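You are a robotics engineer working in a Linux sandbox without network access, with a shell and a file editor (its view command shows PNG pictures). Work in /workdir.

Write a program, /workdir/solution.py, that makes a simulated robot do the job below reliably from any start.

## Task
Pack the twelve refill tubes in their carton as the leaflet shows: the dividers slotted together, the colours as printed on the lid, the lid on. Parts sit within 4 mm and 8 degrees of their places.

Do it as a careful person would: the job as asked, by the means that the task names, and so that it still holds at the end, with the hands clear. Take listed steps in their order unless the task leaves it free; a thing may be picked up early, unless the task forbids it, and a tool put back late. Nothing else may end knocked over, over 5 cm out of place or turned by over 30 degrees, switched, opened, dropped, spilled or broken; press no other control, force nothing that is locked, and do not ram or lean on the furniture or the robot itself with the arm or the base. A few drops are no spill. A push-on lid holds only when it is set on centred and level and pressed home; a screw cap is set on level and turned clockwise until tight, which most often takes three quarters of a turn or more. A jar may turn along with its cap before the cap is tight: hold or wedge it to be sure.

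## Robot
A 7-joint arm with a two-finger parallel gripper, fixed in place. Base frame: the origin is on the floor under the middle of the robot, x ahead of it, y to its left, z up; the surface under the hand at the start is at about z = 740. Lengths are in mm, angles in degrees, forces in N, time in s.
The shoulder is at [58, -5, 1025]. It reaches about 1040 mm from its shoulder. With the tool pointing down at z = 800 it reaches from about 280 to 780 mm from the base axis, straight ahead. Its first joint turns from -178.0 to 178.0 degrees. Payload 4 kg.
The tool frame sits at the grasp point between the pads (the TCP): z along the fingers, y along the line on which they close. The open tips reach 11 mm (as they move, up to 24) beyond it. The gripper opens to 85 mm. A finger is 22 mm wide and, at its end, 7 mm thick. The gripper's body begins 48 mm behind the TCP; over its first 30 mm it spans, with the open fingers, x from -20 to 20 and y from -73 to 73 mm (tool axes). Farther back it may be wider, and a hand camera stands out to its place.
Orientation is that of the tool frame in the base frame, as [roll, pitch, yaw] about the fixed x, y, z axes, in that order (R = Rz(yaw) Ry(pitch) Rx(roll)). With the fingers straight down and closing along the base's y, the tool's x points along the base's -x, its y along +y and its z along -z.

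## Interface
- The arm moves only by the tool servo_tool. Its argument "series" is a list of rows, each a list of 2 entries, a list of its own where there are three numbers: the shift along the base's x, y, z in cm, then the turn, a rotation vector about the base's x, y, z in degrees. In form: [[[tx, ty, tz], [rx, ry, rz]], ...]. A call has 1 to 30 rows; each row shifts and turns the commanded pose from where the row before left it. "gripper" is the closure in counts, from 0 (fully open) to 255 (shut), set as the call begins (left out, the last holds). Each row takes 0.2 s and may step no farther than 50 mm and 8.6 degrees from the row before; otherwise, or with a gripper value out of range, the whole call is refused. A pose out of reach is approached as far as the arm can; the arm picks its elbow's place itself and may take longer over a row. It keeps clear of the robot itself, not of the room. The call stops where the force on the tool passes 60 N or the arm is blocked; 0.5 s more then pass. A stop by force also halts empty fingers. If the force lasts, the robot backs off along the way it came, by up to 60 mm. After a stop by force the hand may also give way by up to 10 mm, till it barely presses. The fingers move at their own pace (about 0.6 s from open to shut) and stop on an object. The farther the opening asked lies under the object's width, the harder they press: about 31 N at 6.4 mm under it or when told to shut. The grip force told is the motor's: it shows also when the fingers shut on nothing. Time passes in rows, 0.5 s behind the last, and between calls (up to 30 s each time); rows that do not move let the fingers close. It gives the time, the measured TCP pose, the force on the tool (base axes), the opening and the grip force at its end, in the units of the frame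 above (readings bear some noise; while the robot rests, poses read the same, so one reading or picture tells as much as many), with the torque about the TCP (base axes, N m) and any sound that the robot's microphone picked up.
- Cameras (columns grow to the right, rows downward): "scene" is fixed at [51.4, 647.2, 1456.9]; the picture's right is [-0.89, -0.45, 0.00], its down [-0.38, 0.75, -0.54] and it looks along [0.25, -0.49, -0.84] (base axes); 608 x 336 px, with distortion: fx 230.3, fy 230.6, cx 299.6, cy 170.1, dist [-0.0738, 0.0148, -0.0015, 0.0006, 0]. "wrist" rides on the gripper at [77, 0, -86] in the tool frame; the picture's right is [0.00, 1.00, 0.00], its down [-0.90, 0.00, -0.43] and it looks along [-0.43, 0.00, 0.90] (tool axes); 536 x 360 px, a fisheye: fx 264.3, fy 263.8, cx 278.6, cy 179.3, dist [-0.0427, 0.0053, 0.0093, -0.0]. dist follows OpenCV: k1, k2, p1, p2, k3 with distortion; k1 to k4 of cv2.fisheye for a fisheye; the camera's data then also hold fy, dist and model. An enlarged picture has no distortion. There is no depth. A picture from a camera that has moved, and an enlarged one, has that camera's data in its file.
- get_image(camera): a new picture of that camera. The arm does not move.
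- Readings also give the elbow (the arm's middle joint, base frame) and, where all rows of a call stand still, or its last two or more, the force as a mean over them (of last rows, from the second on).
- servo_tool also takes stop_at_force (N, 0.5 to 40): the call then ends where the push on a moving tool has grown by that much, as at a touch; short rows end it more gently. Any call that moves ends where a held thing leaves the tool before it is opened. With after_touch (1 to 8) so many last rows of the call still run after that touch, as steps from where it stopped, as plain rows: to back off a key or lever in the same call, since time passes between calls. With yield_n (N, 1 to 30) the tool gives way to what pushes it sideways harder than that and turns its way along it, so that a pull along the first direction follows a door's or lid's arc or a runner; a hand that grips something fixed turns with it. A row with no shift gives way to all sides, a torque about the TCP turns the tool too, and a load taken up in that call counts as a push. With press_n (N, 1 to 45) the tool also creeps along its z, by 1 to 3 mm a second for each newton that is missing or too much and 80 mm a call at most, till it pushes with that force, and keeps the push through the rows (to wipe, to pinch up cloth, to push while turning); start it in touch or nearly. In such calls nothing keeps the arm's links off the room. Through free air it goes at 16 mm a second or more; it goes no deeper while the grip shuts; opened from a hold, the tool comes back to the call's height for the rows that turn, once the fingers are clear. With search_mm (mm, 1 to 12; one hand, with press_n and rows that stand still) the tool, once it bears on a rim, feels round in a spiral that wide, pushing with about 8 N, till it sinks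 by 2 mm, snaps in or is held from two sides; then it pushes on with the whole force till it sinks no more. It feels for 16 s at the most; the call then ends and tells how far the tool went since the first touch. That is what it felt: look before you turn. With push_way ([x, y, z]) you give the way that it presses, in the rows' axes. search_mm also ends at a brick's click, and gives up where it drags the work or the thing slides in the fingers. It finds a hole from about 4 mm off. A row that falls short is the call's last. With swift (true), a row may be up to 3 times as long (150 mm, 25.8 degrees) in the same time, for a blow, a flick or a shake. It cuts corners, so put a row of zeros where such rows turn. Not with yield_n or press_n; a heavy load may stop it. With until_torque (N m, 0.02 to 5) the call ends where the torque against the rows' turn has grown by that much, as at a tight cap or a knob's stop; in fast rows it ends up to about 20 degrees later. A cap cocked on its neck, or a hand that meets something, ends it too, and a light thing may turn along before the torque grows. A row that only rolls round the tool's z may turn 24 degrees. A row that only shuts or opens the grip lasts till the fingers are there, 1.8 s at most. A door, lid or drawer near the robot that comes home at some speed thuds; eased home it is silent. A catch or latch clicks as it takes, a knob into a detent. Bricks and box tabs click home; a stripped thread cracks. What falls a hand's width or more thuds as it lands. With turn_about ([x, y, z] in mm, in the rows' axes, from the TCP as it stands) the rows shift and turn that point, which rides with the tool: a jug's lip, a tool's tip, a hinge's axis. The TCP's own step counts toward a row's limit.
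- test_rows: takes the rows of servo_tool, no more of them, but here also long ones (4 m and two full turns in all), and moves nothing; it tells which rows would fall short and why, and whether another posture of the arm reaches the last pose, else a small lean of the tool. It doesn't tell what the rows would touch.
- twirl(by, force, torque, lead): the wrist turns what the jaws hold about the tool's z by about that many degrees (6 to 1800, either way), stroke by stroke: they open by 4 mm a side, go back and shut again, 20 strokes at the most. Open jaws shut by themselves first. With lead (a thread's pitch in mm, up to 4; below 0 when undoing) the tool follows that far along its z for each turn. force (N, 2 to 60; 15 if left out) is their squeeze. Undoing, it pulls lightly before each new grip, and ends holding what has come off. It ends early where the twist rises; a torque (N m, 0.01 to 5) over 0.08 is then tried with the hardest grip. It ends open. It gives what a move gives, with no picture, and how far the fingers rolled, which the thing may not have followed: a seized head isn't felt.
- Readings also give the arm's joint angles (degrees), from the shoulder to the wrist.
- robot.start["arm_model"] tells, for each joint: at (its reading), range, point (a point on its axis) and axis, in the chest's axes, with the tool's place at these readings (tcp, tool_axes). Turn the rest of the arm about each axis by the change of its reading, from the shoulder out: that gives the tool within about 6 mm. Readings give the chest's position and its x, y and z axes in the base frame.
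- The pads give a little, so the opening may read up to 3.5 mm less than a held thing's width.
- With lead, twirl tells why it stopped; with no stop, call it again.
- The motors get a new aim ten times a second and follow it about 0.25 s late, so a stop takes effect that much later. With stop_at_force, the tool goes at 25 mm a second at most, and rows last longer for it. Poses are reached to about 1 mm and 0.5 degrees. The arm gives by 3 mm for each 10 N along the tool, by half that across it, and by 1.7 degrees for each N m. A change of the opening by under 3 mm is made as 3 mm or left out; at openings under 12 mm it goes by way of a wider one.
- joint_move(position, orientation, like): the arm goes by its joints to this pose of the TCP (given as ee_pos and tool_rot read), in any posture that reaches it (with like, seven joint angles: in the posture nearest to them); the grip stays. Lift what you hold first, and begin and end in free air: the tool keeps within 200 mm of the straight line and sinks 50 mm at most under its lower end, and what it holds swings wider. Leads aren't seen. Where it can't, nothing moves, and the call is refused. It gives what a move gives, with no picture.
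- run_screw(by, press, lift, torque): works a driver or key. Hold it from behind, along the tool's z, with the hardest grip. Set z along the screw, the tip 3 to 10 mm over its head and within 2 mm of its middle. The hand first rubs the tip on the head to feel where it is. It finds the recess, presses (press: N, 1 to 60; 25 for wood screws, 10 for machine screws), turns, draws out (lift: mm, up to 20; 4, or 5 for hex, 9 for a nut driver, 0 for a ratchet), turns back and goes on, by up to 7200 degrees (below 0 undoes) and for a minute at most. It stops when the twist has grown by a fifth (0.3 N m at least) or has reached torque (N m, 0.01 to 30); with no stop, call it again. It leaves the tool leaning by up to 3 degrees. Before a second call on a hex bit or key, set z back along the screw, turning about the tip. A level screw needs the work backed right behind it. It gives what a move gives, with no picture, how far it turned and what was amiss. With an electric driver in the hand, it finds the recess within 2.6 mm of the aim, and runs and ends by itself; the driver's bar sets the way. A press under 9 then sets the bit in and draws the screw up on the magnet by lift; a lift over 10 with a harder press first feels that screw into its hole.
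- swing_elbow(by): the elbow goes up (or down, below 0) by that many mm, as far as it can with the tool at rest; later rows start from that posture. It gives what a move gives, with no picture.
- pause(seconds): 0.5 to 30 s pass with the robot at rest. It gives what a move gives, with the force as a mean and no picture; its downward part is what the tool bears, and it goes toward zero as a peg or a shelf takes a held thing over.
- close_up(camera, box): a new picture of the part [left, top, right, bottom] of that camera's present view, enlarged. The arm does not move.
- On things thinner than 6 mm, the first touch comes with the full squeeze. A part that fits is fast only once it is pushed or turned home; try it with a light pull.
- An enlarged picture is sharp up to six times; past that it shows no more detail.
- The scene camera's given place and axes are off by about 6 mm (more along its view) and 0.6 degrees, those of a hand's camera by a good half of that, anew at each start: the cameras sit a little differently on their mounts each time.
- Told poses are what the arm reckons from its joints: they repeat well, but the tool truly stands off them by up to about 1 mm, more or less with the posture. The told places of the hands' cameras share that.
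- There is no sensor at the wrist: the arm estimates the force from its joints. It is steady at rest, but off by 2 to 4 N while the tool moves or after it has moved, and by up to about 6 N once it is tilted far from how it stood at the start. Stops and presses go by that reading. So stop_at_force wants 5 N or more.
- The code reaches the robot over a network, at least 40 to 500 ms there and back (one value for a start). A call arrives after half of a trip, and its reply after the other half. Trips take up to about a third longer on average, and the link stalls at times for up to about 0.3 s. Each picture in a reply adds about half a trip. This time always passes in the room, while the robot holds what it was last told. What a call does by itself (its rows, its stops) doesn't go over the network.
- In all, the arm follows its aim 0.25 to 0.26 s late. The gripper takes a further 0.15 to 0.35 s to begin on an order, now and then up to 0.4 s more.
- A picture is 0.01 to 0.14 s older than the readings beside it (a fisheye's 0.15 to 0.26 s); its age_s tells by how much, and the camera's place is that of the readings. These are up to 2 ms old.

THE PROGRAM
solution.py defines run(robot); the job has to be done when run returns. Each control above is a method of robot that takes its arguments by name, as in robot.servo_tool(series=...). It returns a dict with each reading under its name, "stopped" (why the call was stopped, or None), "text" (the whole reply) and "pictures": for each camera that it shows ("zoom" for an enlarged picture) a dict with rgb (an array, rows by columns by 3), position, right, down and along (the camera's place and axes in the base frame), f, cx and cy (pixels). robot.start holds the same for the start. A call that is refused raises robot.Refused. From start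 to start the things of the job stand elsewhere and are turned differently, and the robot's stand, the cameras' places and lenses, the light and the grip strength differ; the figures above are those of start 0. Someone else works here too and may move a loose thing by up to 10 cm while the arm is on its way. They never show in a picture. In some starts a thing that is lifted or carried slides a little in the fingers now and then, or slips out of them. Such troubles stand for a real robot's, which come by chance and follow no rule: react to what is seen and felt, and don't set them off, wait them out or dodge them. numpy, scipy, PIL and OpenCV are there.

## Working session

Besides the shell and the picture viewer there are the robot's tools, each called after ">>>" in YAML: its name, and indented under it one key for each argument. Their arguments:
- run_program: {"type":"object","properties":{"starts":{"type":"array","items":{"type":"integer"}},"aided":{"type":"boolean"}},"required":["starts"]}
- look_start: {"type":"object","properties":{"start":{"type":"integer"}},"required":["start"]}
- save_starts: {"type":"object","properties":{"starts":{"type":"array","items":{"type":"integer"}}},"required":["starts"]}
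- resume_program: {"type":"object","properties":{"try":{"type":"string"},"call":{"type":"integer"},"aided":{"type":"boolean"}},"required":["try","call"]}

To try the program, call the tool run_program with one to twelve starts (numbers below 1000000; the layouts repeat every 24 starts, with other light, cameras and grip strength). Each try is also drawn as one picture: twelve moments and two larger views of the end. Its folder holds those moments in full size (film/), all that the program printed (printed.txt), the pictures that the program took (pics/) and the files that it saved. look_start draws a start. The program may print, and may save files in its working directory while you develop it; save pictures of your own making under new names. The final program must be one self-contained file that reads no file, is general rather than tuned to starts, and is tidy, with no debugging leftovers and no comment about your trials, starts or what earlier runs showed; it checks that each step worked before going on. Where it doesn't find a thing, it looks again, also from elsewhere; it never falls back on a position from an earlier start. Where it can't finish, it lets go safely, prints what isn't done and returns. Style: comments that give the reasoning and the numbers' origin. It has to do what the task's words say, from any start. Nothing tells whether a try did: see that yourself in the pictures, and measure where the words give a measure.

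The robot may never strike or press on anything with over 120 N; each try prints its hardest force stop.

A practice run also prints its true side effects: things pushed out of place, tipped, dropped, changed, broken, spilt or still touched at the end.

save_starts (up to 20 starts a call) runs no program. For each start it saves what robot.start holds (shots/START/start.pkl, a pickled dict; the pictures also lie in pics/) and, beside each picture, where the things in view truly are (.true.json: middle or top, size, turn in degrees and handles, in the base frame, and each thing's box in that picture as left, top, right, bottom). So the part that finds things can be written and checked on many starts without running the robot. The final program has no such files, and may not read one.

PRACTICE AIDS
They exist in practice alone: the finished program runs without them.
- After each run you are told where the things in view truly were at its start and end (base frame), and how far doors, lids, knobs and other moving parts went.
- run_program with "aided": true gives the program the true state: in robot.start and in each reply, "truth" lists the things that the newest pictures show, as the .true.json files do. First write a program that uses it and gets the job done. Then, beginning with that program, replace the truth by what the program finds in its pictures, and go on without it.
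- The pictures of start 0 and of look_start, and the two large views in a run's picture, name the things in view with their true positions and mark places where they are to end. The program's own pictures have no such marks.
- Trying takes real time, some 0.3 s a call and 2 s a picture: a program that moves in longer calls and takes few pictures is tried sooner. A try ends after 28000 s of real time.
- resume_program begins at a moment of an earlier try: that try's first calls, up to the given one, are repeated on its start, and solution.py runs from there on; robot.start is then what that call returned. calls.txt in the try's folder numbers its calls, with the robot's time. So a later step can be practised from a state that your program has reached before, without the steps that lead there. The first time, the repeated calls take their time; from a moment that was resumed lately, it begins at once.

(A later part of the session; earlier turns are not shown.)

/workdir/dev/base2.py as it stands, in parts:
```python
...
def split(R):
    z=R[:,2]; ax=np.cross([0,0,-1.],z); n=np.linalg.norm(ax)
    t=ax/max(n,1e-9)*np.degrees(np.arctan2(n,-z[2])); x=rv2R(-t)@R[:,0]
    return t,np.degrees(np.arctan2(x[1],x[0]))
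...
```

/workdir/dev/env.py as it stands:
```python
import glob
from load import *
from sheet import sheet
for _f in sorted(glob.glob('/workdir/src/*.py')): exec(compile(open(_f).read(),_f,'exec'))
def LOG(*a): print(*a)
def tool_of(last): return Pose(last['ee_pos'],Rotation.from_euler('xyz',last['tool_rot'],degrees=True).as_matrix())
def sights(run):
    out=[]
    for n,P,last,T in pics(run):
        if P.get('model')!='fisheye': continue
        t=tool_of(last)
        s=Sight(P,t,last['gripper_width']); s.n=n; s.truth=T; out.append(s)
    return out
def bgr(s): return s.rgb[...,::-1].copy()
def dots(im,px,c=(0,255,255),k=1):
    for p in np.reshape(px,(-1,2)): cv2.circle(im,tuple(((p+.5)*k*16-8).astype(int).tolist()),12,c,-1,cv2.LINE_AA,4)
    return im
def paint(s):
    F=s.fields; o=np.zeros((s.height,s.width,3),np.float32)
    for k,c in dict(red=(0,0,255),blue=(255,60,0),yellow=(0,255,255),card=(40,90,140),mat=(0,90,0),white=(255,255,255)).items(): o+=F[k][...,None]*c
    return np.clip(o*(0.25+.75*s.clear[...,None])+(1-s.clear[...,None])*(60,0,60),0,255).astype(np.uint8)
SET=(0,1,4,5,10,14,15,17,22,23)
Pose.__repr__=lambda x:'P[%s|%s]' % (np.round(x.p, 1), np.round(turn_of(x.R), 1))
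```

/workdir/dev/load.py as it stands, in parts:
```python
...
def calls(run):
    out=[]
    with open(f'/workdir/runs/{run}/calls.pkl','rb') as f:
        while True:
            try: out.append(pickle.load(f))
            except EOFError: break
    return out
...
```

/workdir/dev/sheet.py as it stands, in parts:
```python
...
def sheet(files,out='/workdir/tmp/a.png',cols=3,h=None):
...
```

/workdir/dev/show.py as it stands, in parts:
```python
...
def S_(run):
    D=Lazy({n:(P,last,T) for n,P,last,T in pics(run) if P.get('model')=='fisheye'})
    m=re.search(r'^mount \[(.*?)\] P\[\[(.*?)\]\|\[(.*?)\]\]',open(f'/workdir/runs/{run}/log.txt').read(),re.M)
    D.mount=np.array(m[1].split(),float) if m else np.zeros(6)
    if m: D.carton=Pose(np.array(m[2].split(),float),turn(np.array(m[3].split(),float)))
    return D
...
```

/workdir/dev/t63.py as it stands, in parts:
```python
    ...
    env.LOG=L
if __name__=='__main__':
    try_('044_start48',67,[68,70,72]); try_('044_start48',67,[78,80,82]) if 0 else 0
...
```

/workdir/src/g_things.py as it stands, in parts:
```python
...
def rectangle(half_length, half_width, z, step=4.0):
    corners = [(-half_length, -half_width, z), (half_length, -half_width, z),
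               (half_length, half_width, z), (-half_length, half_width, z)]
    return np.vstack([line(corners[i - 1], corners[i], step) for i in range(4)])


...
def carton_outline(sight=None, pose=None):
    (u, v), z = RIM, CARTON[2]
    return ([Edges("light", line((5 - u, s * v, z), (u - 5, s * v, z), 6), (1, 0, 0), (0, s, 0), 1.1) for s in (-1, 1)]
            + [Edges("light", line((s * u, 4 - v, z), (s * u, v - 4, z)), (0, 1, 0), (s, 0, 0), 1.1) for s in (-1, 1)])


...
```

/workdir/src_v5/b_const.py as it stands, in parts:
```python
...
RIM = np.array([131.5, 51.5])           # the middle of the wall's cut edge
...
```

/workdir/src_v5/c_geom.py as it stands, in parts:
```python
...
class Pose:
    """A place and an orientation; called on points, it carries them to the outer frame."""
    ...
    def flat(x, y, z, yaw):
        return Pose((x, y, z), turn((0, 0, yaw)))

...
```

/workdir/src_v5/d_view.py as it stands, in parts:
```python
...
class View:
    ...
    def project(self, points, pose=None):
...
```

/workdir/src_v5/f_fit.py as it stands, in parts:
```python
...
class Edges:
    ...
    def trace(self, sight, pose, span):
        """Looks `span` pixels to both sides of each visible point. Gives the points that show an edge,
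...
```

>>> run_program:
  starts: [57,58,59,60,61,62,63,64,65,66,67,68]
  aided: true

```text
start 57: the program ran to its end; ended at 672 s after 347 calls; force stops 0; side effects: none; picture: runs/045_start57/film.png
truly, at the start (base frame, mm): tube carton middle [446.0, 541.0, 775.0], turned -50.0 degrees; short divider middle [81.0, 624.0, 770.0], turned 68.0 degrees; short divider middle [110.0, 613.0, 770.0], turned 68.0 degrees; short divider middle [140.0, 601.0, 770.0], turned 68.0 degrees; short divider middle [170.0, 589.0, 770.0], turned 68.0 degrees; short divider middle [200.0, 577.0, 770.0], turned 68.0 degrees; long divider middle [204.0, 704.0, 770.0], turned -39.0 degrees; red refill tube middle [659.0, 211.0, 770.0], turned -43.0 degrees; blue refill tube middle [652.0, 322.0, 770.0], turned 125.0 degrees; yellow refill tube middle [659.0, 422.0, 770.0], turned 164.0 degrees; yellow refill tube middle [713.0, 253.0, 770.0], turned -100.0 degrees; red refill tube middle [395.0, 404.0, 770.0], turned 138.0 degrees; blue refill tube middle [308.0, 363.0, 770.0], turned -62.0 degrees; blue refill tube middle [540.0, 328.0, 770.0], turned -38.0 degrees; red refill tube middle [562.0, 130.0, 770.0], turned 16.0 degrees; yellow refill tube middle [422.0, 275.0, 770.0], turned -98.0 degrees
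truly, at the end (base frame, mm): tube carton middle [449.0, 540.0, 775.0], turned -50.0 degrees; tube carton lid middle [449.0, 539.0, 812.0], turned -50.0 degrees; leaflet middle [697.0, 717.0, 873.0], turned -40.0 degrees; long divider holder middle [204.0, 704.0, 752.0], turned -39.0 degrees; short divider holder middle [141.0, 599.0, 752.0], turned 67.0 degrees
Packed.

start 58: the program ran to its end; ended at 615 s after 344 calls; force stops 0; side effects: none; picture: runs/045_start58/film.png
truly, at the start (base frame, mm): tube carton middle [413.0, 473.0, 775.0], turned -105.0 degrees; short divider middle [33.0, 642.0, 770.0], turned 42.0 degrees; short divider middle [54.0, 618.0, 770.0], turned 42.0 degrees; short divider middle [76.0, 594.0, 770.0], turned 42.0 degrees; short divider middle [97.0, 571.0, 770.0], turned 42.0 degrees; short divider middle [119.0, 547.0, 770.0], turned 42.0 degrees; long divider middle [166.0, 666.0, 770.0], turned -43.0 degrees; red refill tube middle [299.0, 320.0, 770.0], turned 80.0 degrees; blue refill tube middle [709.0, 213.0, 770.0], turned 106.0 degrees; yellow refill tube middle [543.0, 216.0, 770.0], turned 20.0 degrees; yellow refill tube middle [615.0, 397.0, 770.0], turned 38.0 degrees; red refill tube middle [795.0, 380.0, 770.0], turned 4.0 degrees; blue refill tube middle [557.0, 371.0, 770.0], turned 109.0 degrees; blue refill tube middle [743.0, 72.0, 770.0], turned 174.0 degrees; red refill tube middle [603.0, 170.0, 770.0], turned -21.0 degrees; yellow refill tube middle [729.0, 291.0, 770.0], turned 77.0 degrees
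truly, at the end (base frame, mm): tube carton middle [412.0, 473.0, 775.0], turned -105.0 degrees; tube carton lid middle [411.0, 473.0, 812.0], turned 75.0 degrees; leaflet middle [684.0, 625.0, 873.0], turned -46.0 degrees; long divider holder middle [166.0, 666.0, 752.0], turned -43.0 degrees; short divider holder middle [77.0, 593.0, 752.0], turned 43.0 degrees
Packed.

start 59: the program ran to its end; ended at 651 s after 375 calls; force stops 0; side effects: none; picture: runs/045_start59/film.png
truly, at the start (base frame, mm): tube carton middle [359.0, 405.0, 775.0], turned -46.0 degrees; short divider middle [-40.0, 571.0, 770.0], turned 43.0 degrees; short divider middle [-18.0, 548.0, 770.0], turned 43.0 degrees; short divider middle [4.0, 525.0, 770.0], turned 43.0 degrees; short divider middle [26.0, 501.0, 770.0], turned 43.0 degrees; short divider middle [48.0, 478.0, 770.0], turned 43.0 degrees; long divider middle [62.0, 602.0, 770.0], turned -40.0 degrees; red refill tube middle [523.0, 139.0, 770.0], turned -174.0 degrees; blue refill tube middle [319.0, 210.0, 770.0], turned -31.0 degrees; yellow refill tube middle [224.0, 407.0, 770.0], turned -45.0 degrees; yellow refill tube middle [515.0, 16.0, 770.0], turned -4.0 degrees; red refill tube middle [613.0, 219.0, 770.0], turned -86.0 degrees; blue refill tube middle [274.0, 255.0, 770.0], turned 50.0 degrees; blue refill tube middle [464.0, 448.0, 770.0], turned -12.0 degrees; red refill tube middle [517.0, 238.0, 770.0], turned -114.0 degrees; yellow refill tube middle [644.0, 289.0, 770.0], turned -138.0 degrees
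truly, at the end (base frame, mm): tube carton middle [359.0, 409.0, 775.0], turned -45.0 degrees; tube carton lid middle [359.0, 409.0, 812.0], turned 135.0 degrees; leaflet middle [590.0, 569.0, 873.0], turned -50.0 degrees; long divider holder middle [62.0, 602.0, 752.0], turned -40.0 degrees; short divider holder middle [3.0, 526.0, 752.0], turned 43.0 degrees
Again: the short divider slipped out of the fingers
Packed.

start 60: the program ran to its end; ended at 592 s after 334 calls; force stops 0; side effects: none; picture: runs/045_start60/film.png
truly, at the start (base frame, mm): tube carton middle [437.0, 413.0, 775.0], turned -47.0 degrees; short divider middle [94.0, 551.0, 770.0], turned 34.0 degrees; short divider middle [112.0, 525.0, 770.0], turned 34.0 degrees; short divider middle [130.0, 498.0, 770.0], turned 34.0 degrees; short divider middle [148.0, 472.0, 770.0], turned 34.0 degrees; short divider middle [166.0, 445.0, 770.0], turned 34.0 degrees; long divider middle [185.0, 601.0, 770.0], turned -47.0 degrees; red refill tube middle [447.0, 561.0, 770.0], turned -65.0 degrees; blue refill tube middle [593.0, 261.0, 770.0], turned 108.0 degrees; yellow refill tube middle [236.0, 325.0, 770.0], turned -115.0 degrees; yellow refill tube middle [784.0, 89.0, 770.0], turned -166.0 degrees; red refill tube middle [621.0, 191.0, 770.0], turned 14.0 degrees; blue refill tube middle [538.0, 483.0, 770.0], turned 68.0 degrees; blue refill tube middle [370.0, 199.0, 770.0], turned -25.0 degrees; red refill tube middle [619.0, 401.0, 770.0], turned 35.0 degrees; yellow refill tube middle [273.0, 437.0, 770.0], turned 172.0 degrees
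truly, at the end (base frame, mm): tube carton middle [437.0, 414.0, 775.0], turned -46.0 degrees; tube carton lid middle [437.0, 415.0, 812.0], turned -47.0 degrees; leaflet middle [621.0, 640.0, 873.0], turned -49.0 degrees; long divider holder middle [185.0, 601.0, 752.0], turned -47.0 degrees; short divider holder middle [129.0, 499.0, 752.0], turned 34.0 degrees
Packed.

start 61: the program ran to its end; ended at 740 s after 398 calls; force stops 0; side effects: none; picture: runs/045_start61/film.png
truly, at the start (base frame, mm): tube carton middle [346.0, 582.0, 775.0], turned -54.0 degrees; short divider middle [-80.0, 689.0, 770.0], turned 42.0 degrees; short divider middle [-58.0, 665.0, 770.0], turned 42.0 degrees; short divider middle [-37.0, 641.0, 770.0], turned 42.0 degrees; short divider middle [-16.0, 617.0, 770.0], turned 42.0 degrees; short divider middle [5.0, 593.0, 770.0], turned 42.0 degrees; long divider middle [86.0, 656.0, 770.0], turned -34.0 degrees; red refill tube middle [363.0, 388.0, 770.0], turned -135.0 degrees; blue refill tube middle [389.0, 322.0, 770.0], turned -52.0 degrees; yellow refill tube middle [691.0, 411.0, 770.0], turned -17.0 degrees; yellow refill tube middle [533.0, 130.0, 770.0], turned -84.0 degrees; red refill tube middle [589.0, 404.0, 770.0], turned 161.0 degrees; blue refill tube middle [478.0, 424.0, 770.0], turned 93.0 degrees; blue refill tube middle [651.0, 289.0, 770.0], turned 32.0 degrees; red refill tube middle [248.0, 341.0, 770.0], turned -151.0 degrees; yellow refill tube middle [467.0, 212.0, 770.0], turned 130.0 degrees
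truly, at the end (base frame, mm): tube carton lid middle [348.0, 579.0, 812.0], turned -54.0 degrees; leaflet middle [535.0, 704.0, 873.0], turned -51.0 degrees; long divider holder middle [85.0, 656.0, 752.0], turned -34.0 degrees; short divider holder middle [-36.0, 640.0, 752.0], turned 42.0 degrees
Again: the short divider slipped out of the fingers
Again: the red tube slipped out of the fingers
Again: the lid was not where it had been seen
Packed.

start 62: the program ran to its end; ended at 1532 s after 643 calls; force stops 0; side effects: none; picture: runs/045_start62/film.png
truly, at the start (base frame, mm): tube carton middle [722.0, 186.0, 775.0], turned -91.0 degrees; short divider middle [487.0, 587.0, 770.0], turned 3.0 degrees; short divider middle [489.0, 555.0, 770.0], turned 3.0 degrees; short divider middle [491.0, 523.0, 770.0], turned 3.0 degrees; short divider middle [492.0, 491.0, 770.0], turned 3.0 degrees; short divider middle [494.0, 459.0, 770.0], turned 3.0 degrees; long divider middle [586.0, 448.0, 770.0], turned -90.0 degrees; red refill tube middle [578.0, -54.0, 770.0], turned 88.0 degrees; blue refill tube middle [706.0, -193.0, 770.0], turned 60.0 degrees; yellow refill tube middle [591.0, 117.0, 770.0], turned 24.0 degrees; yellow refill tube middle [669.0, 12.0, 770.0], turned -81.0 degrees; red refill tube middle [444.0, 45.0, 770.0], turned 86.0 degrees; blue refill tube middle [570.0, -315.0, 770.0], turned 133.0 degrees; blue refill tube middle [502.0, -131.0, 770.0], turned 98.0 degrees; red refill tube middle [590.0, 23.0, 770.0], turned -179.0 degrees; yellow refill tube middle [632.0, -241.0, 770.0], turned -31.0 degrees
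truly, at the end (base frame, mm): tube carton middle [723.0, 173.0, 775.0], turned -92.0 degrees; short divider middle [725.0, 261.0, 763.0], turned -2.0 degrees; short divider middle [724.0, 217.0, 763.0], turned -2.0 degrees; short divider middle [723.0, 173.0, 763.0], turned -2.0 degrees; short divider middle [722.0, 129.0, 763.0], turned 178.0 degrees; short divider middle [720.0, 85.0, 763.0], turned -1.0 degrees; long divider middle [460.0, 273.0, 741.0], turned -120.0 degrees; red refill tube middle [578.0, -54.0, 770.0], turned 88.0 degrees; blue refill tube middle [706.0, -193.0, 770.0], turned 60.0 degrees; yellow refill tube middle [591.0, 117.0, 770.0], turned 24.0 degrees; yellow refill tube middle [669.0, 12.0, 770.0], turned -81.0 degrees; red refill tube middle [444.0, 45.0, 770.0], turned 86.0 degrees; blue refill tube middle [570.0, -315.0, 770.0], turned 133.0 degrees; blue refill tube middle [502.0, -131.0, 770.0], turned 98.0 degrees; red refill tube middle [590.0, 23.0, 770.0], turned -179.0 degrees; yellow refill tube middle [632.0, -241.0, 770.0], turned -31.0 degrees
Again: the short divider slipped out of the fingers
Again: the long divider missed its place, 1 mm short of home
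Again: the long divider missed its place, -0 mm short of home
Again: the long divider missed its place, -0 mm short of home
Again: the long divider missed its place, -1 mm short of home
Again: the long divider slipped out of the fingers
Again: the long divider missed its place, -1 mm short of home
Again: the long divider missed its place, -1 mm short of home
Again: the long divider missed its place, -1 mm short of home
Again: the long divider missed its place, -0 mm short of home
Again: the long divider missed its place, -1 mm short of home
Again: the long divider missed its place, -1 mm short of home
Again: the long divider slipped out of the fingers
Again: the long divider missed its place, -1 mm short of home
Again: the long divider missed its place, -0 mm short of home
Again: the long divider missed its place, -1 mm short of home
Again: the long divider missed its place, -0 mm short of home
Again: the long divider missed its place, -1 mm short of home
Again: the long divider missed its place, 0 mm short of home
Again: the long divider missed its place, -1 mm short of home
Again: the long divider missed its place, -0 mm short of home
Stopped: a long divider would not go in
Not packed: long divider, red tube, red tube, red tube, red tube, blue tube, blue tube, blue tube, blue tube, yellow tube, yellow tube, yellow tube, yellow tube, lid

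start 63: the program ran to its end; ended at 615 s after 340 calls; force stops 0; side effects: none; picture: runs/045_start63/film.png
truly, at the start (base frame, mm): tube carton middle [335.0, 505.0, 775.0], turned -42.0 degrees; short divider middle [18.0, 572.0, 770.0], turned 54.0 degrees; short divider middle [43.0, 553.0, 770.0], turned 54.0 degrees; short divider middle [69.0, 534.0, 770.0], turned 54.0 degrees; short divider middle [95.0, 516.0, 770.0], turned 54.0 degrees; short divider middle [121.0, 497.0, 770.0], turned 54.0 degrees; long divider middle [53.0, 698.0, 770.0], turned -51.0 degrees; red refill tube middle [517.0, 378.0, 770.0], turned -107.0 degrees; blue refill tube middle [506.0, 189.0, 770.0], turned -67.0 degrees; yellow refill tube middle [653.0, 143.0, 770.0], turned 50.0 degrees; yellow refill tube middle [488.0, 323.0, 770.0], turned 125.0 degrees; red refill tube middle [265.0, 417.0, 770.0], turned -11.0 degrees; blue refill tube middle [243.0, 303.0, 770.0], turned 138.0 degrees; blue refill tube middle [496.0, 485.0, 770.0], turned -11.0 degrees; red refill tube middle [640.0, 309.0, 770.0], turned 20.0 degrees; yellow refill tube middle [383.0, 306.0, 770.0], turned -160.0 degrees
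truly, at the end (base frame, mm): tube carton lid middle [336.0, 508.0, 812.0], turned -43.0 degrees; leaflet middle [545.0, 703.0, 873.0], turned -52.0 degrees; short divider holder middle [71.0, 533.0, 752.0], turned 54.0 degrees; long divider holder middle [53.0, 698.0, 752.0], turned -51.0 degrees
Packed.

start 64: the program ran to its end; ended at 774 s after 354 calls; force stops 0; side effects: none; picture: runs/045_start64/film.png
truly, at the start (base frame, mm): tube carton middle [375.0, 481.0, 775.0], turned -46.0 degrees; short divider middle [54.0, 593.0, 770.0], turned 42.0 degrees; short divider middle [75.0, 569.0, 770.0], turned 42.0 degrees; short divider middle [97.0, 545.0, 770.0], turned 42.0 degrees; short divider middle [118.0, 521.0, 770.0], turned 42.0 degrees; short divider middle [139.0, 497.0, 770.0], turned 42.0 degrees; long divider middle [131.0, 652.0, 770.0], turned -42.0 degrees; red refill tube middle [645.0, 237.0, 770.0], turned -66.0 degrees; blue refill tube middle [782.0, 315.0, 770.0], turned -132.0 degrees; yellow refill tube middle [578.0, 407.0, 770.0], turned -174.0 degrees; yellow refill tube middle [329.0, 315.0, 770.0], turned 90.0 degrees; red refill tube middle [562.0, 15.0, 770.0], turned -152.0 degrees; blue refill tube middle [514.0, 492.0, 770.0], turned -52.0 degrees; blue refill tube middle [286.0, 366.0, 770.0], turned 101.0 degrees; red refill tube middle [697.0, 206.0, 770.0], turned 142.0 degrees; yellow refill tube middle [560.0, 166.0, 770.0], turned -125.0 degrees
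truly, at the end (base frame, mm): tube carton lid middle [376.0, 484.0, 812.0], turned -46.0 degrees; leaflet middle [588.0, 630.0, 873.0], turned -46.0 degrees; short divider holder middle [96.0, 545.0, 752.0], turned 41.0 degrees; long divider holder middle [131.0, 653.0, 752.0], turned -42.0 degrees
Packed.

start 65: the program ran to its end; ended at 704 s after 355 calls; force stops 0; side effects: none; picture: runs/045_start65/film.png
truly, at the start (base frame, mm): tube carton middle [393.0, 527.0, 775.0], turned 49.0 degrees; short divider middle [81.0, 633.0, 770.0], turned 45.0 degrees; short divider middle [103.0, 610.0, 770.0], turned 45.0 degrees; short divider middle [126.0, 587.0, 770.0], turned 45.0 degrees; short divider middle [148.0, 565.0, 770.0], turned 45.0 degrees; short divider middle [171.0, 542.0, 770.0], turned 45.0 degrees; long divider middle [171.0, 684.0, 770.0], turned -45.0 degrees; red refill tube middle [564.0, 515.0, 770.0], turned 135.0 degrees; blue refill tube middle [501.0, 414.0, 770.0], turned 130.0 degrees; yellow refill tube middle [566.0, 375.0, 770.0], turned 31.0 degrees; yellow refill tube middle [496.0, 188.0, 770.0], turned -34.0 degrees; red refill tube middle [546.0, 288.0, 770.0], turned 29.0 degrees; blue refill tube middle [396.0, 261.0, 770.0], turned 172.0 degrees; blue refill tube middle [655.0, 227.0, 770.0], turned 19.0 degrees; red refill tube middle [437.0, 216.0, 770.0], turned 1.0 degrees; yellow refill tube middle [320.0, 346.0, 770.0], turned -12.0 degrees
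truly, at the end (base frame, mm): tube carton middle [399.0, 534.0, 775.0], turned 50.0 degrees; tube carton lid middle [399.0, 535.0, 812.0], turned -130.0 degrees; long divider holder middle [171.0, 684.0, 752.0], turned -44.0 degrees; short divider holder middle [126.0, 587.0, 752.0], turned 45.0 degrees; leaflet middle [695.0, 632.0, 873.0], turned -39.0 degrees
Packed.

start 66: the program ran to its end; ended at 60 s after 17 calls; force stops 0; side effects: none; picture: runs/045_start66/film.png
truly, at the start (base frame, mm): tube carton middle [469.0, 325.0, 775.0], turned 129.0 degrees; short divider middle [11.0, 567.0, 770.0], turned 64.0 degrees; short divider middle [40.0, 553.0, 770.0], turned 64.0 degrees; short divider middle [68.0, 539.0, 770.0], turned 64.0 degrees; short divider middle [97.0, 525.0, 770.0], turned 64.0 degrees; short divider middle [126.0, 511.0, 770.0], turned 64.0 degrees; long divider middle [226.0, 541.0, 770.0], turned -53.0 degrees; red refill tube middle [573.0, 122.0, 770.0], turned -100.0 degrees; blue refill tube middle [609.0, 422.0, 770.0], turned -118.0 degrees; yellow refill tube middle [690.0, 273.0, 770.0], turned -16.0 degrees; yellow refill tube middle [434.0, 134.0, 770.0], turned 134.0 degrees; red refill tube middle [644.0, 366.0, 770.0], turned 82.0 degrees; blue refill tube middle [326.0, 301.0, 770.0], turned -45.0 degrees; blue refill tube middle [624.0, -8.0, 770.0], turned 168.0 degrees; red refill tube middle [685.0, 113.0, 770.0], turned 78.0 degrees; yellow refill tube middle [755.0, 243.0, 770.0], turned -153.0 degrees
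truly, at the end (base frame, mm): tube carton middle [469.0, 325.0, 775.0], turned 129.0 degrees; short divider middle [11.0, 567.0, 770.0], turned 64.0 degrees; short divider middle [40.0, 553.0, 770.0], turned 64.0 degrees; short divider middle [68.0, 539.0, 770.0], turned 64.0 degrees; short divider middle [97.0, 525.0, 770.0], turned 64.0 degrees; short divider middle [126.0, 511.0, 770.0], turned 64.0 degrees; long divider middle [226.0, 541.0, 770.0], turned -53.0 degrees; red refill tube middle [573.0, 122.0, 770.0], turned -100.0 degrees; blue refill tube middle [609.0, 422.0, 770.0], turned -118.0 degrees; yellow refill tube middle [690.0, 273.0, 770.0], turned -16.0 degrees; yellow refill tube middle [434.0, 134.0, 770.0], turned 134.0 degrees; red refill tube middle [644.0, 366.0, 770.0], turned 82.0 degrees; blue refill tube middle [326.0, 301.0, 770.0], turned -45.0 degrees; blue refill tube middle [624.0, -8.0, 770.0], turned 168.0 degrees; red refill tube middle [685.0, 113.0, 770.0], turned 78.0 degrees; yellow refill tube middle [755.0, 243.0, 770.0], turned -153.0 degrees
Stopped: the carton was not found
Not packed: short divider, short divider, short divider, short divider, short divider, long divider, red tube, red tube, red tube, red tube, blue tube, blue tube, blue tube, blue tube, yellow tube, yellow tube, yellow tube, yellow tube, lid

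start 67: the program ran to its end; ended at 607 s after 346 calls; force stops 0; side effects: none; picture: runs/045_start67/film.png
truly, at the start (base frame, mm): tube carton middle [354.0, 400.0, 775.0], turned -43.0 degrees; short divider middle [6.0, 496.0, 770.0], turned 68.0 degrees; short divider middle [36.0, 484.0, 770.0], turned 68.0 degrees; short divider middle [65.0, 472.0, 770.0], turned 68.0 degrees; short divider middle [95.0, 460.0, 770.0], turned 68.0 degrees; short divider middle [125.0, 448.0, 770.0], turned 68.0 degrees; long divider middle [88.0, 616.0, 770.0], turned -45.0 degrees; red refill tube middle [313.0, 281.0, 770.0], turned -36.0 degrees; blue refill tube middle [518.0, 265.0, 770.0], turned 82.0 degrees; yellow refill tube middle [544.0, 197.0, 770.0], turned 156.0 degrees; yellow refill tube middle [496.0, 86.0, 770.0], turned -178.0 degrees; red refill tube middle [322.0, 137.0, 770.0], turned -159.0 degrees; blue refill tube middle [246.0, 353.0, 770.0], turned 79.0 degrees; blue refill tube middle [434.0, 183.0, 770.0], turned -150.0 degrees; red refill tube middle [426.0, 73.0, 770.0], turned -32.0 degrees; yellow refill tube middle [737.0, 173.0, 770.0], turned -40.0 degrees
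truly, at the end (base frame, mm): tube carton middle [354.0, 401.0, 775.0], turned -44.0 degrees; tube carton lid middle [355.0, 401.0, 812.0], turned -44.0 degrees; leaflet middle [529.0, 578.0, 873.0], turned -43.0 degrees; short divider holder middle [67.0, 471.0, 752.0], turned 68.0 degrees; long divider holder middle [87.0, 616.0, 752.0], turned -45.0 degrees
Again: the lid was not between the fingers
Packed.

start 68: the program ran to its end; ended at 1746 s after 942 calls; force stops 0; side effects: none; picture: runs/045_start68/film.png
truly, at the start (base frame, mm): tube carton middle [240.0, 388.0, 775.0], turned -126.0 degrees; short divider middle [40.0, 524.0, 770.0], turned 40.0 degrees; short divider middle [60.0, 500.0, 770.0], turned 40.0 degrees; short divider middle [81.0, 475.0, 770.0], turned 40.0 degrees; short divider middle [102.0, 451.0, 770.0], turned 40.0 degrees; short divider middle [122.0, 426.0, 770.0], turned 40.0 degrees; long divider middle [111.0, 594.0, 770.0], turned -50.0 degrees; red refill tube middle [376.0, 219.0, 770.0], turned 116.0 degrees; blue refill tube middle [452.0, 72.0, 770.0], turned 170.0 degrees; yellow refill tube middle [546.0, 261.0, 770.0], turned 90.0 degrees; yellow refill tube middle [429.0, 257.0, 770.0], turned -148.0 degrees; red refill tube middle [520.0, 343.0, 770.0], turned 32.0 degrees; blue refill tube middle [456.0, 474.0, 770.0], turned -164.0 degrees; blue refill tube middle [432.0, 143.0, 770.0], turned -85.0 degrees; red refill tube middle [575.0, 149.0, 770.0], turned -17.0 degrees; yellow refill tube middle [311.0, 297.0, 770.0], turned 82.0 degrees
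truly, at the end (base frame, mm): tube carton middle [241.0, 390.0, 775.0], turned -126.0 degrees; short divider middle [292.0, 461.0, 763.0], turned 144.0 degrees; short divider middle [267.0, 425.0, 763.0], turned 144.0 degrees; short divider middle [241.0, 390.0, 763.0], turned 144.0 degrees; short divider middle [215.0, 354.0, 763.0], turned 144.0 degrees; short divider middle [190.0, 318.0, 763.0], turned 144.0 degrees; long divider middle [241.0, 390.0, 763.0], turned -126.0 degrees; red refill tube middle [376.0, 219.0, 770.0], turned 116.0 degrees; blue refill tube middle [452.0, 72.0, 770.0], turned 170.0 degrees; yellow refill tube middle [546.0, 261.0, 770.0], turned 90.0 degrees; yellow refill tube middle [429.0, 257.0, 770.0], turned -148.0 degrees; red refill tube middle [478.0, 363.0, 770.0], turned 124.0 degrees; blue refill tube middle [456.0, 474.0, 770.0], turned -164.0 degrees; blue refill tube middle [159.0, 314.0, 773.0], turned -48.0 degrees; red refill tube middle [575.0, 149.0, 770.0], turned -17.0 degrees; yellow refill tube middle [311.0, 297.0, 770.0], turned 82.0 degrees
Again: the red tube slipped out of the fingers
Again: the carton was not where it had been seen
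Again: the carton was not where it had been seen
Again: the carton was not where it had been seen
Again: the carton was not where it had been seen
Again: the red tube slipped out of the fingers
Again: the carton was not where it had been seen
Again: the carton was not where it had been seen
Again: the carton was not where it had been seen
Again: the carton was not where it had been seen
Again: the carton was not where it had been seen
Again: the carton was not where it had been seen
Again: the carton was not where it had been seen
Again: the red tube slipped out of the fingers
Again: the carton was not where it had been seen
Again: the carton was not where it had been seen
Again: the carton was not where it had been seen
Again: the carton was not where it had been seen
Again: the carton was not where it had been seen
Stopped: a red tube would not go in
Not packed: red tube, red tube, red tube, red tube, blue tube, blue tube, blue tube, yellow tube, yellow tube, yellow tube, yellow tube, lid
```

```bash
cd /workdir/dev; grep "search carton\|fit carton" ../runs/045_start66/log.txt | cut -c1-130; grep -n "fit carton\|HELD\|Again" ../runs/045_start68/log.txt | awk '/Again/{f=1} f' | sed -n 8,20p | cut -c1-130;  grep "fit carton\|#.*get_image\|Again" ../runs/045_start62/log.txt | grep -B6 -m1 "missed its" | cut -c1-130; cat ../src/e_sight.py; sed -n 1,40p ../src/g_things.py
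```

```text
search carton P[[469.4 325.5 740. ]|[  0.   0. 130.]] 0.86
  fit carton [-3.27  0.19  0.  ] [ 0.    0.   -0.92] [ 0 43 24  0] [43 43 24 24] False
search carton P[[470.3 323.9 740. ]|[  0.   0. 130.]] 0.75
  fit carton [-1.15 -2.66  0.  ] [ 0.    0.   -0.79] [43 36 24 22] [86 79 44 48] False
search carton P[[469.9 325.3 740. ]|[  0.   0. 130.]] 0.61
  fit carton [-2.45 -1.85  0.  ] [ 0.    0.   -0.83] [86 37 24 22] [129 106  68  65] False
search carton P[[  4.6 452.4 740. ]|[ 0.  0. 60.]] 0.05
search carton P[[ 621.  -272.7  740. ]|[  0.    0.  132.5]] 0.07
search carton P[[-94.7 499.5 740. ]|[ 0.  0. 20.]] 0.02
search carton P[[ 620.1 -276.1  740. ]|[  0.    0.  132.5]] 0.03
309:  fit carton [-1.47  0.4   0.  ] [0.   0.   0.18] [26 90  5  0] [ 49 114  72  27] False
313:  fit carton [ 2.26 -0.9   0.  ] [ 0.    0.   -0.67] [32 39  0  9] [32 43  3 14] True
316:HELD 167 red tube P[[170.8 329.3 871.3]|[ -0.2  -0.1 144.3]]
321:  fit carton [ 1.04 -0.03  0.  ] [0.   0.   0.05] [ 4 25  4  0] [ 7 28 24  0] False
324:HELD 169 red tube P[[201.  299.5 912.3]|[  0.   -0.1 144.3]]
329:  fit carton [ 0.41 -0.08  0.  ] [0.   0.   0.04] [ 8 64  5  0] [15 71 48  9] False
332:HELD 171 red tube P[[230.3 269.  951.9]|[  0.   -0.1 144.3]]
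337:  fit carton [-0.38 -0.11  0.  ] [0.   0.   0.04] [ 37 102   7   0] [ 48 114  72  27] False
341:  fit carton [2.91 0.32 0.  ] [ 0.    0.   -0.63] [31 39  0 12] [32 43  5 14] True
345:HELD 176 red tube P[[170.3 329.1 872. ]|[  0.   -0.1 144. ]]
350:  fit carton [ 2.09 -0.21  0.  ] [0.   0.   0.07] [ 3 25  3  0] [ 6 28 24  0] False
353:HELD 178 red tube P[[200.1 299.1 911.9]|[  0.   -0.1 144. ]]
358:  fit carton [ 0.77 -0.28  0.  ] [0.   0.   0.05] [ 7 64  5  0] [15 71 48  9] False
  #166 get_image wrist
  fit carton [-1.48  0.13  0.  ] [ 0.    0.   -0.01] [28 28  0  0] [28 28  0  0] False
  #168 get_image wrist
  fit carton [0.64 0.36 0.  ] [ 0.   0.  -0.1] [62 52  0 14] [62 55  0 14] True
  #172 get_image wrist
  fit carton [-35.01  -1.4    0.  ] [0.   0.   0.53] [0 0 0 0] [15 15  0  0] False
PRINT Again: the long divider missed its place, 1 mm short of home


def ramp(x, low, high):
    return np.clip((x - low) / (high - low), 0, 1).astype(np.float32)


def sample(field, pixels):
    pixels = np.asarray(pixels, np.float32)
    if not pixels.size:
        return np.zeros(pixels.shape[:-1])
    flat = pixels.reshape(-1, pixels.shape[-2], 2)
    return cv2.remap(field, flat, None, cv2.INTER_LINEAR).reshape(pixels.shape[:-1])


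class Sight(View):
    """A picture sorted into soft masks of the things' colours, with the green mat as the grey card."""

    def __init__(self, picture, tool=None, opening=None, mat=None):
        super().__init__(picture, tool, opening)
        hue, saturation, value = np.moveaxis(cv2.cvtColor(self.rgb, cv2.COLOR_RGB2HSV), -1, 0)
        green = (hue > 38) & (hue < 100) & (saturation > 28) & (saturation < 160) & (value > 55)
        self.mat = np.median(self.rgb[green], 0) if green.sum() > 2000 else MAT if mat is None else mat
        r, g, b = np.moveaxis((self.rgb * (MAT / self.mat)).astype(np.float32), -1, 0)
        total = r + g + b + 12
        warm, sunny = (r - g) / total, (g - b) / total
        self.fields = {
            "light": r,
            "red": ramp(warm - 1.2 * np.maximum(sunny - 0.03, 0), 0.06, 0.22),
            "blue": ramp(-sunny, 0.04, 0.16),
            "yellow": ramp(sunny - np.maximum(warm - 0.08, 0), 0.12, 0.22),
            "card": ramp(warm, 0.0, 0.04) * ramp(warm, 0.22, 0.17) * ramp(sunny, 0.02, 0.05) * ramp(sunny, 0.19, 0.15),
            "mat": ramp(warm, -0.02, -0.05) * ramp(sunny, -0.03, 0.0) * ramp(sunny, 0.15, 0.1),
            "white": ramp(np.minimum(np.minimum(r, g), b), 140, 170) * ramp(np.abs(warm) + np.abs(sunny), 0.08, 0.05)}
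        # A blurred colour reaches far into a dark ground; weighted by its brightness, it ends at the true edge.
        self.fields.update({"lit " + name: self.fields[name] * np.maximum(r, b) / 100 for name in COLOURS + ("card",)})
        self.fields["hue"] = cv2.blur(g - b, (3, 3)) / np.maximum(cv2.blur(r - b, (3, 3)), 1)
        self.fields["dark"] = ramp(r, 75, 55)
        self.fields["grey"] = ramp(r, 105, 90) * ramp(np.abs(warm) + np.abs(sunny), 0.08, 0.05)
        self.fields["dot"] = np.maximum.reduce([self.fields[name] for name in COLOURS])
        self.fields["base"] = ramp(np.minimum(np.minimum(r, g), b), 90, 130) * (1 - self.fields["mat"] - self.fields["dot"]).clip(0)
        self.clear = np.ones((self.height, self.width), np.float32)
        if tool is not None:
            # The fisheye's picture is a disc, black from 1.07 focal lengths out.
            rows, columns = np.indices(self.clear.shape)
            self.clear[np.hypot(columns - self.centre[0], rows - self.centre[1]) > 1.07 * self.focal[0]] = 0
            for low, high in hand_boxes(opening)[:9]:
                self.hide(tool(box_corners(low - 1.5, high + 1.5)))

    def hide(self, points):
        """Leaves out the part of the picture that a convex thing covers; its edges bend in a fisheye."""
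        share = np.linspace(0, 1, 7)[:, None, None, None]
        pixels = self.project(points[:, None] * share + points * (1 - share)).reshape(-1, 2)
        cv2.fillConvexPoly(self.clear, cv2.convexHull(pixels.round().astype(np.int32)), 0)

    def without(self, solids):
        """A copy in which these convex things are left out."""
        sight = copy(self)
        sight.clear = self.clear.copy()
        for corners in solids:
            sight.hide(corners)
        return sight

    def sees(self, points):
        return sample(self.clear, self.project(np.atleast_2d(points))) > 0.99


# ---------------------------------------------------------------- the things
# The carton's frame is on the table under its middle; a divider's and a lid's in the middle of the top;
# a tube's in its centre. x runs along the length, z is up.

def line(start, end, step=4.0):
    start, end = np.array(start, float), np.array(end, float)
    return np.linspace(start, end, int(np.linalg.norm(end - start) / step) + 1)


def rectangle(half_length, half_width, z, step=4.0):
    corners = [(-half_length, -half_width, z), (half_length, -half_width, z),
               (half_length, half_width, z), (-half_length, half_width, z)]
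    return np.vstack([line(corners[i - 1], corners[i], step) for i in range(4)])


def sheet_of(half_length, half_width, z=0.0, step=6.0):
    return np.vstack([line((-half_length, v, z), (half_length, v, z), step)
                      for v in np.linspace(-half_width, half_width, int(2 * half_width / step) + 1)])


def carton_outline(sight=None, pose=None):
    (u, v), z = RIM, CARTON[2]
    return ([Edges("light", line((5 - u, s * v, z), (u - 5, s * v, z), 6), (1, 0, 0), (0, s, 0), 1.1) for s in (-1, 1)]
            + [Edges("light", line((s * u, 4 - v, z), (s * u, v - 4, z)), (0, 1, 0), (s, 0, 0), 1.1) for s in (-1, 1)])


def search_carton(sights, plan, table):
    z = table + CARTON[2]
    edges = plan.cut_edges(sights, z)
    filled = 1 - np.maximum(plan.colour(sights, z, "mat", 0.3), plan.colour(sights, z, "white"))
    near_mat = cv2.dilate(plan.colour(sights, table, "mat", 0.3), np.ones((15, 15)))
    walls = [e.points for e in carton_outline()]
    sides, ends, inside = np.vstack(walls[:2]), np.vstack(walls[2:]), sheet_of(*RIM - 6)
    around = np.vstack(walls) * (1.2, 1.5, 0)
    return plan.best(lambda yaw: (plan.mean_under(edges, sides, yaw) + plan.mean_under(edges, ends, yaw)) / 2
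                     * plan.mean_under(filled, inside, yaw) ** 3 * plan.mean_under(near_mat, around, yaw),
                     np.arange(0, 180, 2.5), table)
```

```bash
cd /workdir/dev; sed -n 62,135p ../src/f_fit.py; sed -n 1,40p show.py
```

```text
    width of a bright line there (0 for a step that falls outward)."""

    def __init__(self, field, points, along, out, half=0.0):
        self.field, self.points = field, np.asarray(points, float)
        self.along, self.out = (np.broadcast_to(np.asarray(v, float), self.points.shape) for v in (along, out))
        self.half = half

    def trace(self, sight, pose, span):
        """Looks `span` pixels to both sides of each visible point. Gives the points that show an edge,
        its pixels and normals, and how many points are visible."""
        at = sight.project(pose(self.points))
        seen = sample(sight.clear, at) > 0.99
        if not seen.any():
            return np.zeros((0, 3)), np.zeros((0, 2)), np.zeros((0, 2)), 0
        points, at = self.points[seen], at[seen]
        tangent = unit(sight.project(pose(points + self.along[seen])) - at)
        normal = tangent[:, ::-1] * (1, -1)
        scale = ((sight.project(pose(points + self.out[seen])) - at) * normal).sum(1)
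        normal *= np.where(scale < 0, -1, 1)[:, None]
        width = self.half * np.abs(scale)[:, None]
        steps = np.arange(-span, span + 0.01, 0.2)

        def read(name, offset):
            middle = at[:, None] + normal[:, None] * (steps + offset)[..., None]
            return sum(sample(sight.fields[name], middle + k * tangent[:, None]) for k in (-0.7, 0.0, 0.7)) / 3

        response = read(self.field, width - 0.7) - read(self.field, width + 0.7)
        if self.half:
            # Against white paper the line's outer side is a step up instead.
            response = np.maximum(response, -response * read("white", width + 2))
            rise = read(self.field, 0.7 - width) - read(self.field, -0.7 - width)
            response = (response + rise - 0.5 * np.abs(response - rise)) / 2
        response = ndimage.gaussian_filter1d(response, 1.5, axis=1)
        peak = np.clip(response.argmax(1), 1, len(steps) - 2)
        before, top, after = (response[np.arange(len(peak)), peak + k] for k in (-1, 0, 1))
        ok = (top > (6 if self.field == "light" else 0.15)) & (top >= np.maximum(before, after))
        marks = at + normal * (steps[peak] + 0.1 * (after - before) / np.maximum(2 * top - before - after, 1e-6))[:, None]
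        ok[ok] = sample(sight.clear, marks[ok]) > 0.99
        return points[ok], marks[ok], normal[ok], len(points)


FLAT, UPRIGHT, SHIFT, FREE = [0, 1, 5], [0, 1], [0, 1, 2], [0, 1, 2, 3, 4, 5]


def six_of(values, free):
    six = np.zeros(6)
    six[free] = values
    return six


def misses(sight, pose, traced, camera=None):
    points, marks, normals, _ = traced
    return ((sight.project(pose(points), camera) - marks) * normals).sum(1)


def softened(errors, scale):
    """Residuals whose squares sum to the Cauchy loss, so that a stray mark counts for little."""
    return scale * np.sign(errors) * np.sqrt(np.log1p((errors / scale) ** 2))


def fit(sights, outline, pose, free=FLAT, spans=(6, 3, 2)):
    """Moves the pose till the edges that outline(sight, pose) lists lie on those in the pictures.
    Gives the pose and, for each kind of edge, how many points agree and how many are visible."""
    for span in spans:
        traces = [[(sight, edges.trace(sight, pose, span)) for edges in outline(sight, pose)] for sight in sights]

        def residuals(values):
            moved = pose.moved(six_of(values, free))
            errors = np.concatenate([misses(sight, moved, traced) for row in traces for sight, traced in row])
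            # The pull toward the guess keeps it from drifting along edges that do not fix it.
            return np.append(softened(errors, span / 4), values / 4)
        values = least_squares(residuals, np.zeros(len(free))).x
        pose = pose.moved(six_of(values, free))
    agree = np.array([[(np.abs(misses(sight, pose, traced)) < 1).sum() for sight, traced in row] for row in traces])
from env import *
class Lazy(dict):
    def __getitem__(s,n):
        P,last,T=dict.__getitem__(s,n)
        x=Sight(P,tool_of(last),last['gripper_width']).remount(s.mount); x.n=n; x.truth=T; return x
    def items(s): return ((n,s[n]) for n in list(s))
import re
def S_(run):
    D=Lazy({n:(P,last,T) for n,P,last,T in pics(run) if P.get('model')=='fisheye'})
    m=re.search(r'^mount \[(.*?)\] P\[\[(.*?)\]\|\[(.*?)\]\]',open(f'/workdir/runs/{run}/log.txt').read(),re.M)
    D.mount=np.array(m[1].split(),float) if m else np.zeros(6)
    if m: D.carton=Pose(np.array(m[2].split(),float),turn(np.array(m[3].split(),float)))
    return D
def lab(s):
    im=bgr(s); cv2.putText(im,str(s.n),(4,16),0,.6,(0,255,255),2); return im
```

```bash
cd /workdir/dev; cat > t64.py <<'EOF'
from show import *
def true_carton(run):
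    out={}; last=None
    for n,_,_,r in calls(run):
        for x in r.get('truth') or []:
            if x['name']=='tube carton': last=Pose.flat(*x['centre'][:2],740,x['yaw'])
        out[n]=last
    return out
def draw(s,P,span=5,z=2):
    im=cv2.resize(bgr(s),None,fx=z,fy=z,interpolation=cv2.INTER_CUBIC)
    for e in carton_outline():
        pts,marks,nor,v=e.trace(s,P,span)
        for m in marks: cv2.circle(im,tuple(((m+.5)*z).astype(int)),1,(0,0,255),-1)
    c=s.project(P(rectangle(*RIM,70))); lo=np.clip(c.min(0)-20,0,None)*z; hi=np.clip(c.max(0)+20,0,(536,360))*z
    im=im[int(lo[1]):int(hi[1]),int(lo[0]):int(hi[0])]; f=min(780/im.shape[1],480/im.shape[0])
    im=cv2.resize(im,None,fx=f,fy=f); o=np.zeros((480,780,3),np.uint8); o[:im.shape[0],:im.shape[1]]=im; cv2.putText(o,str(s.n),(4,16),0,.6,(0,255,255),2); return o
if __name__=='__main__':
    ims=[]
    for a in sys.argv[1:]:
        r,ns=a.split(':'); D=S_(r); T=true_carton(r)
        for n in map(int,ns.split(',')):
            n=max(m for m in D if m<=n); ims.append(draw(D[n],T[n]))
    sheet(ims,cols=2)
EOF
python3 t64.py 045_start66:2,4 045_start68:167,171 045_start62:168,172
```

```text
(no output)
```

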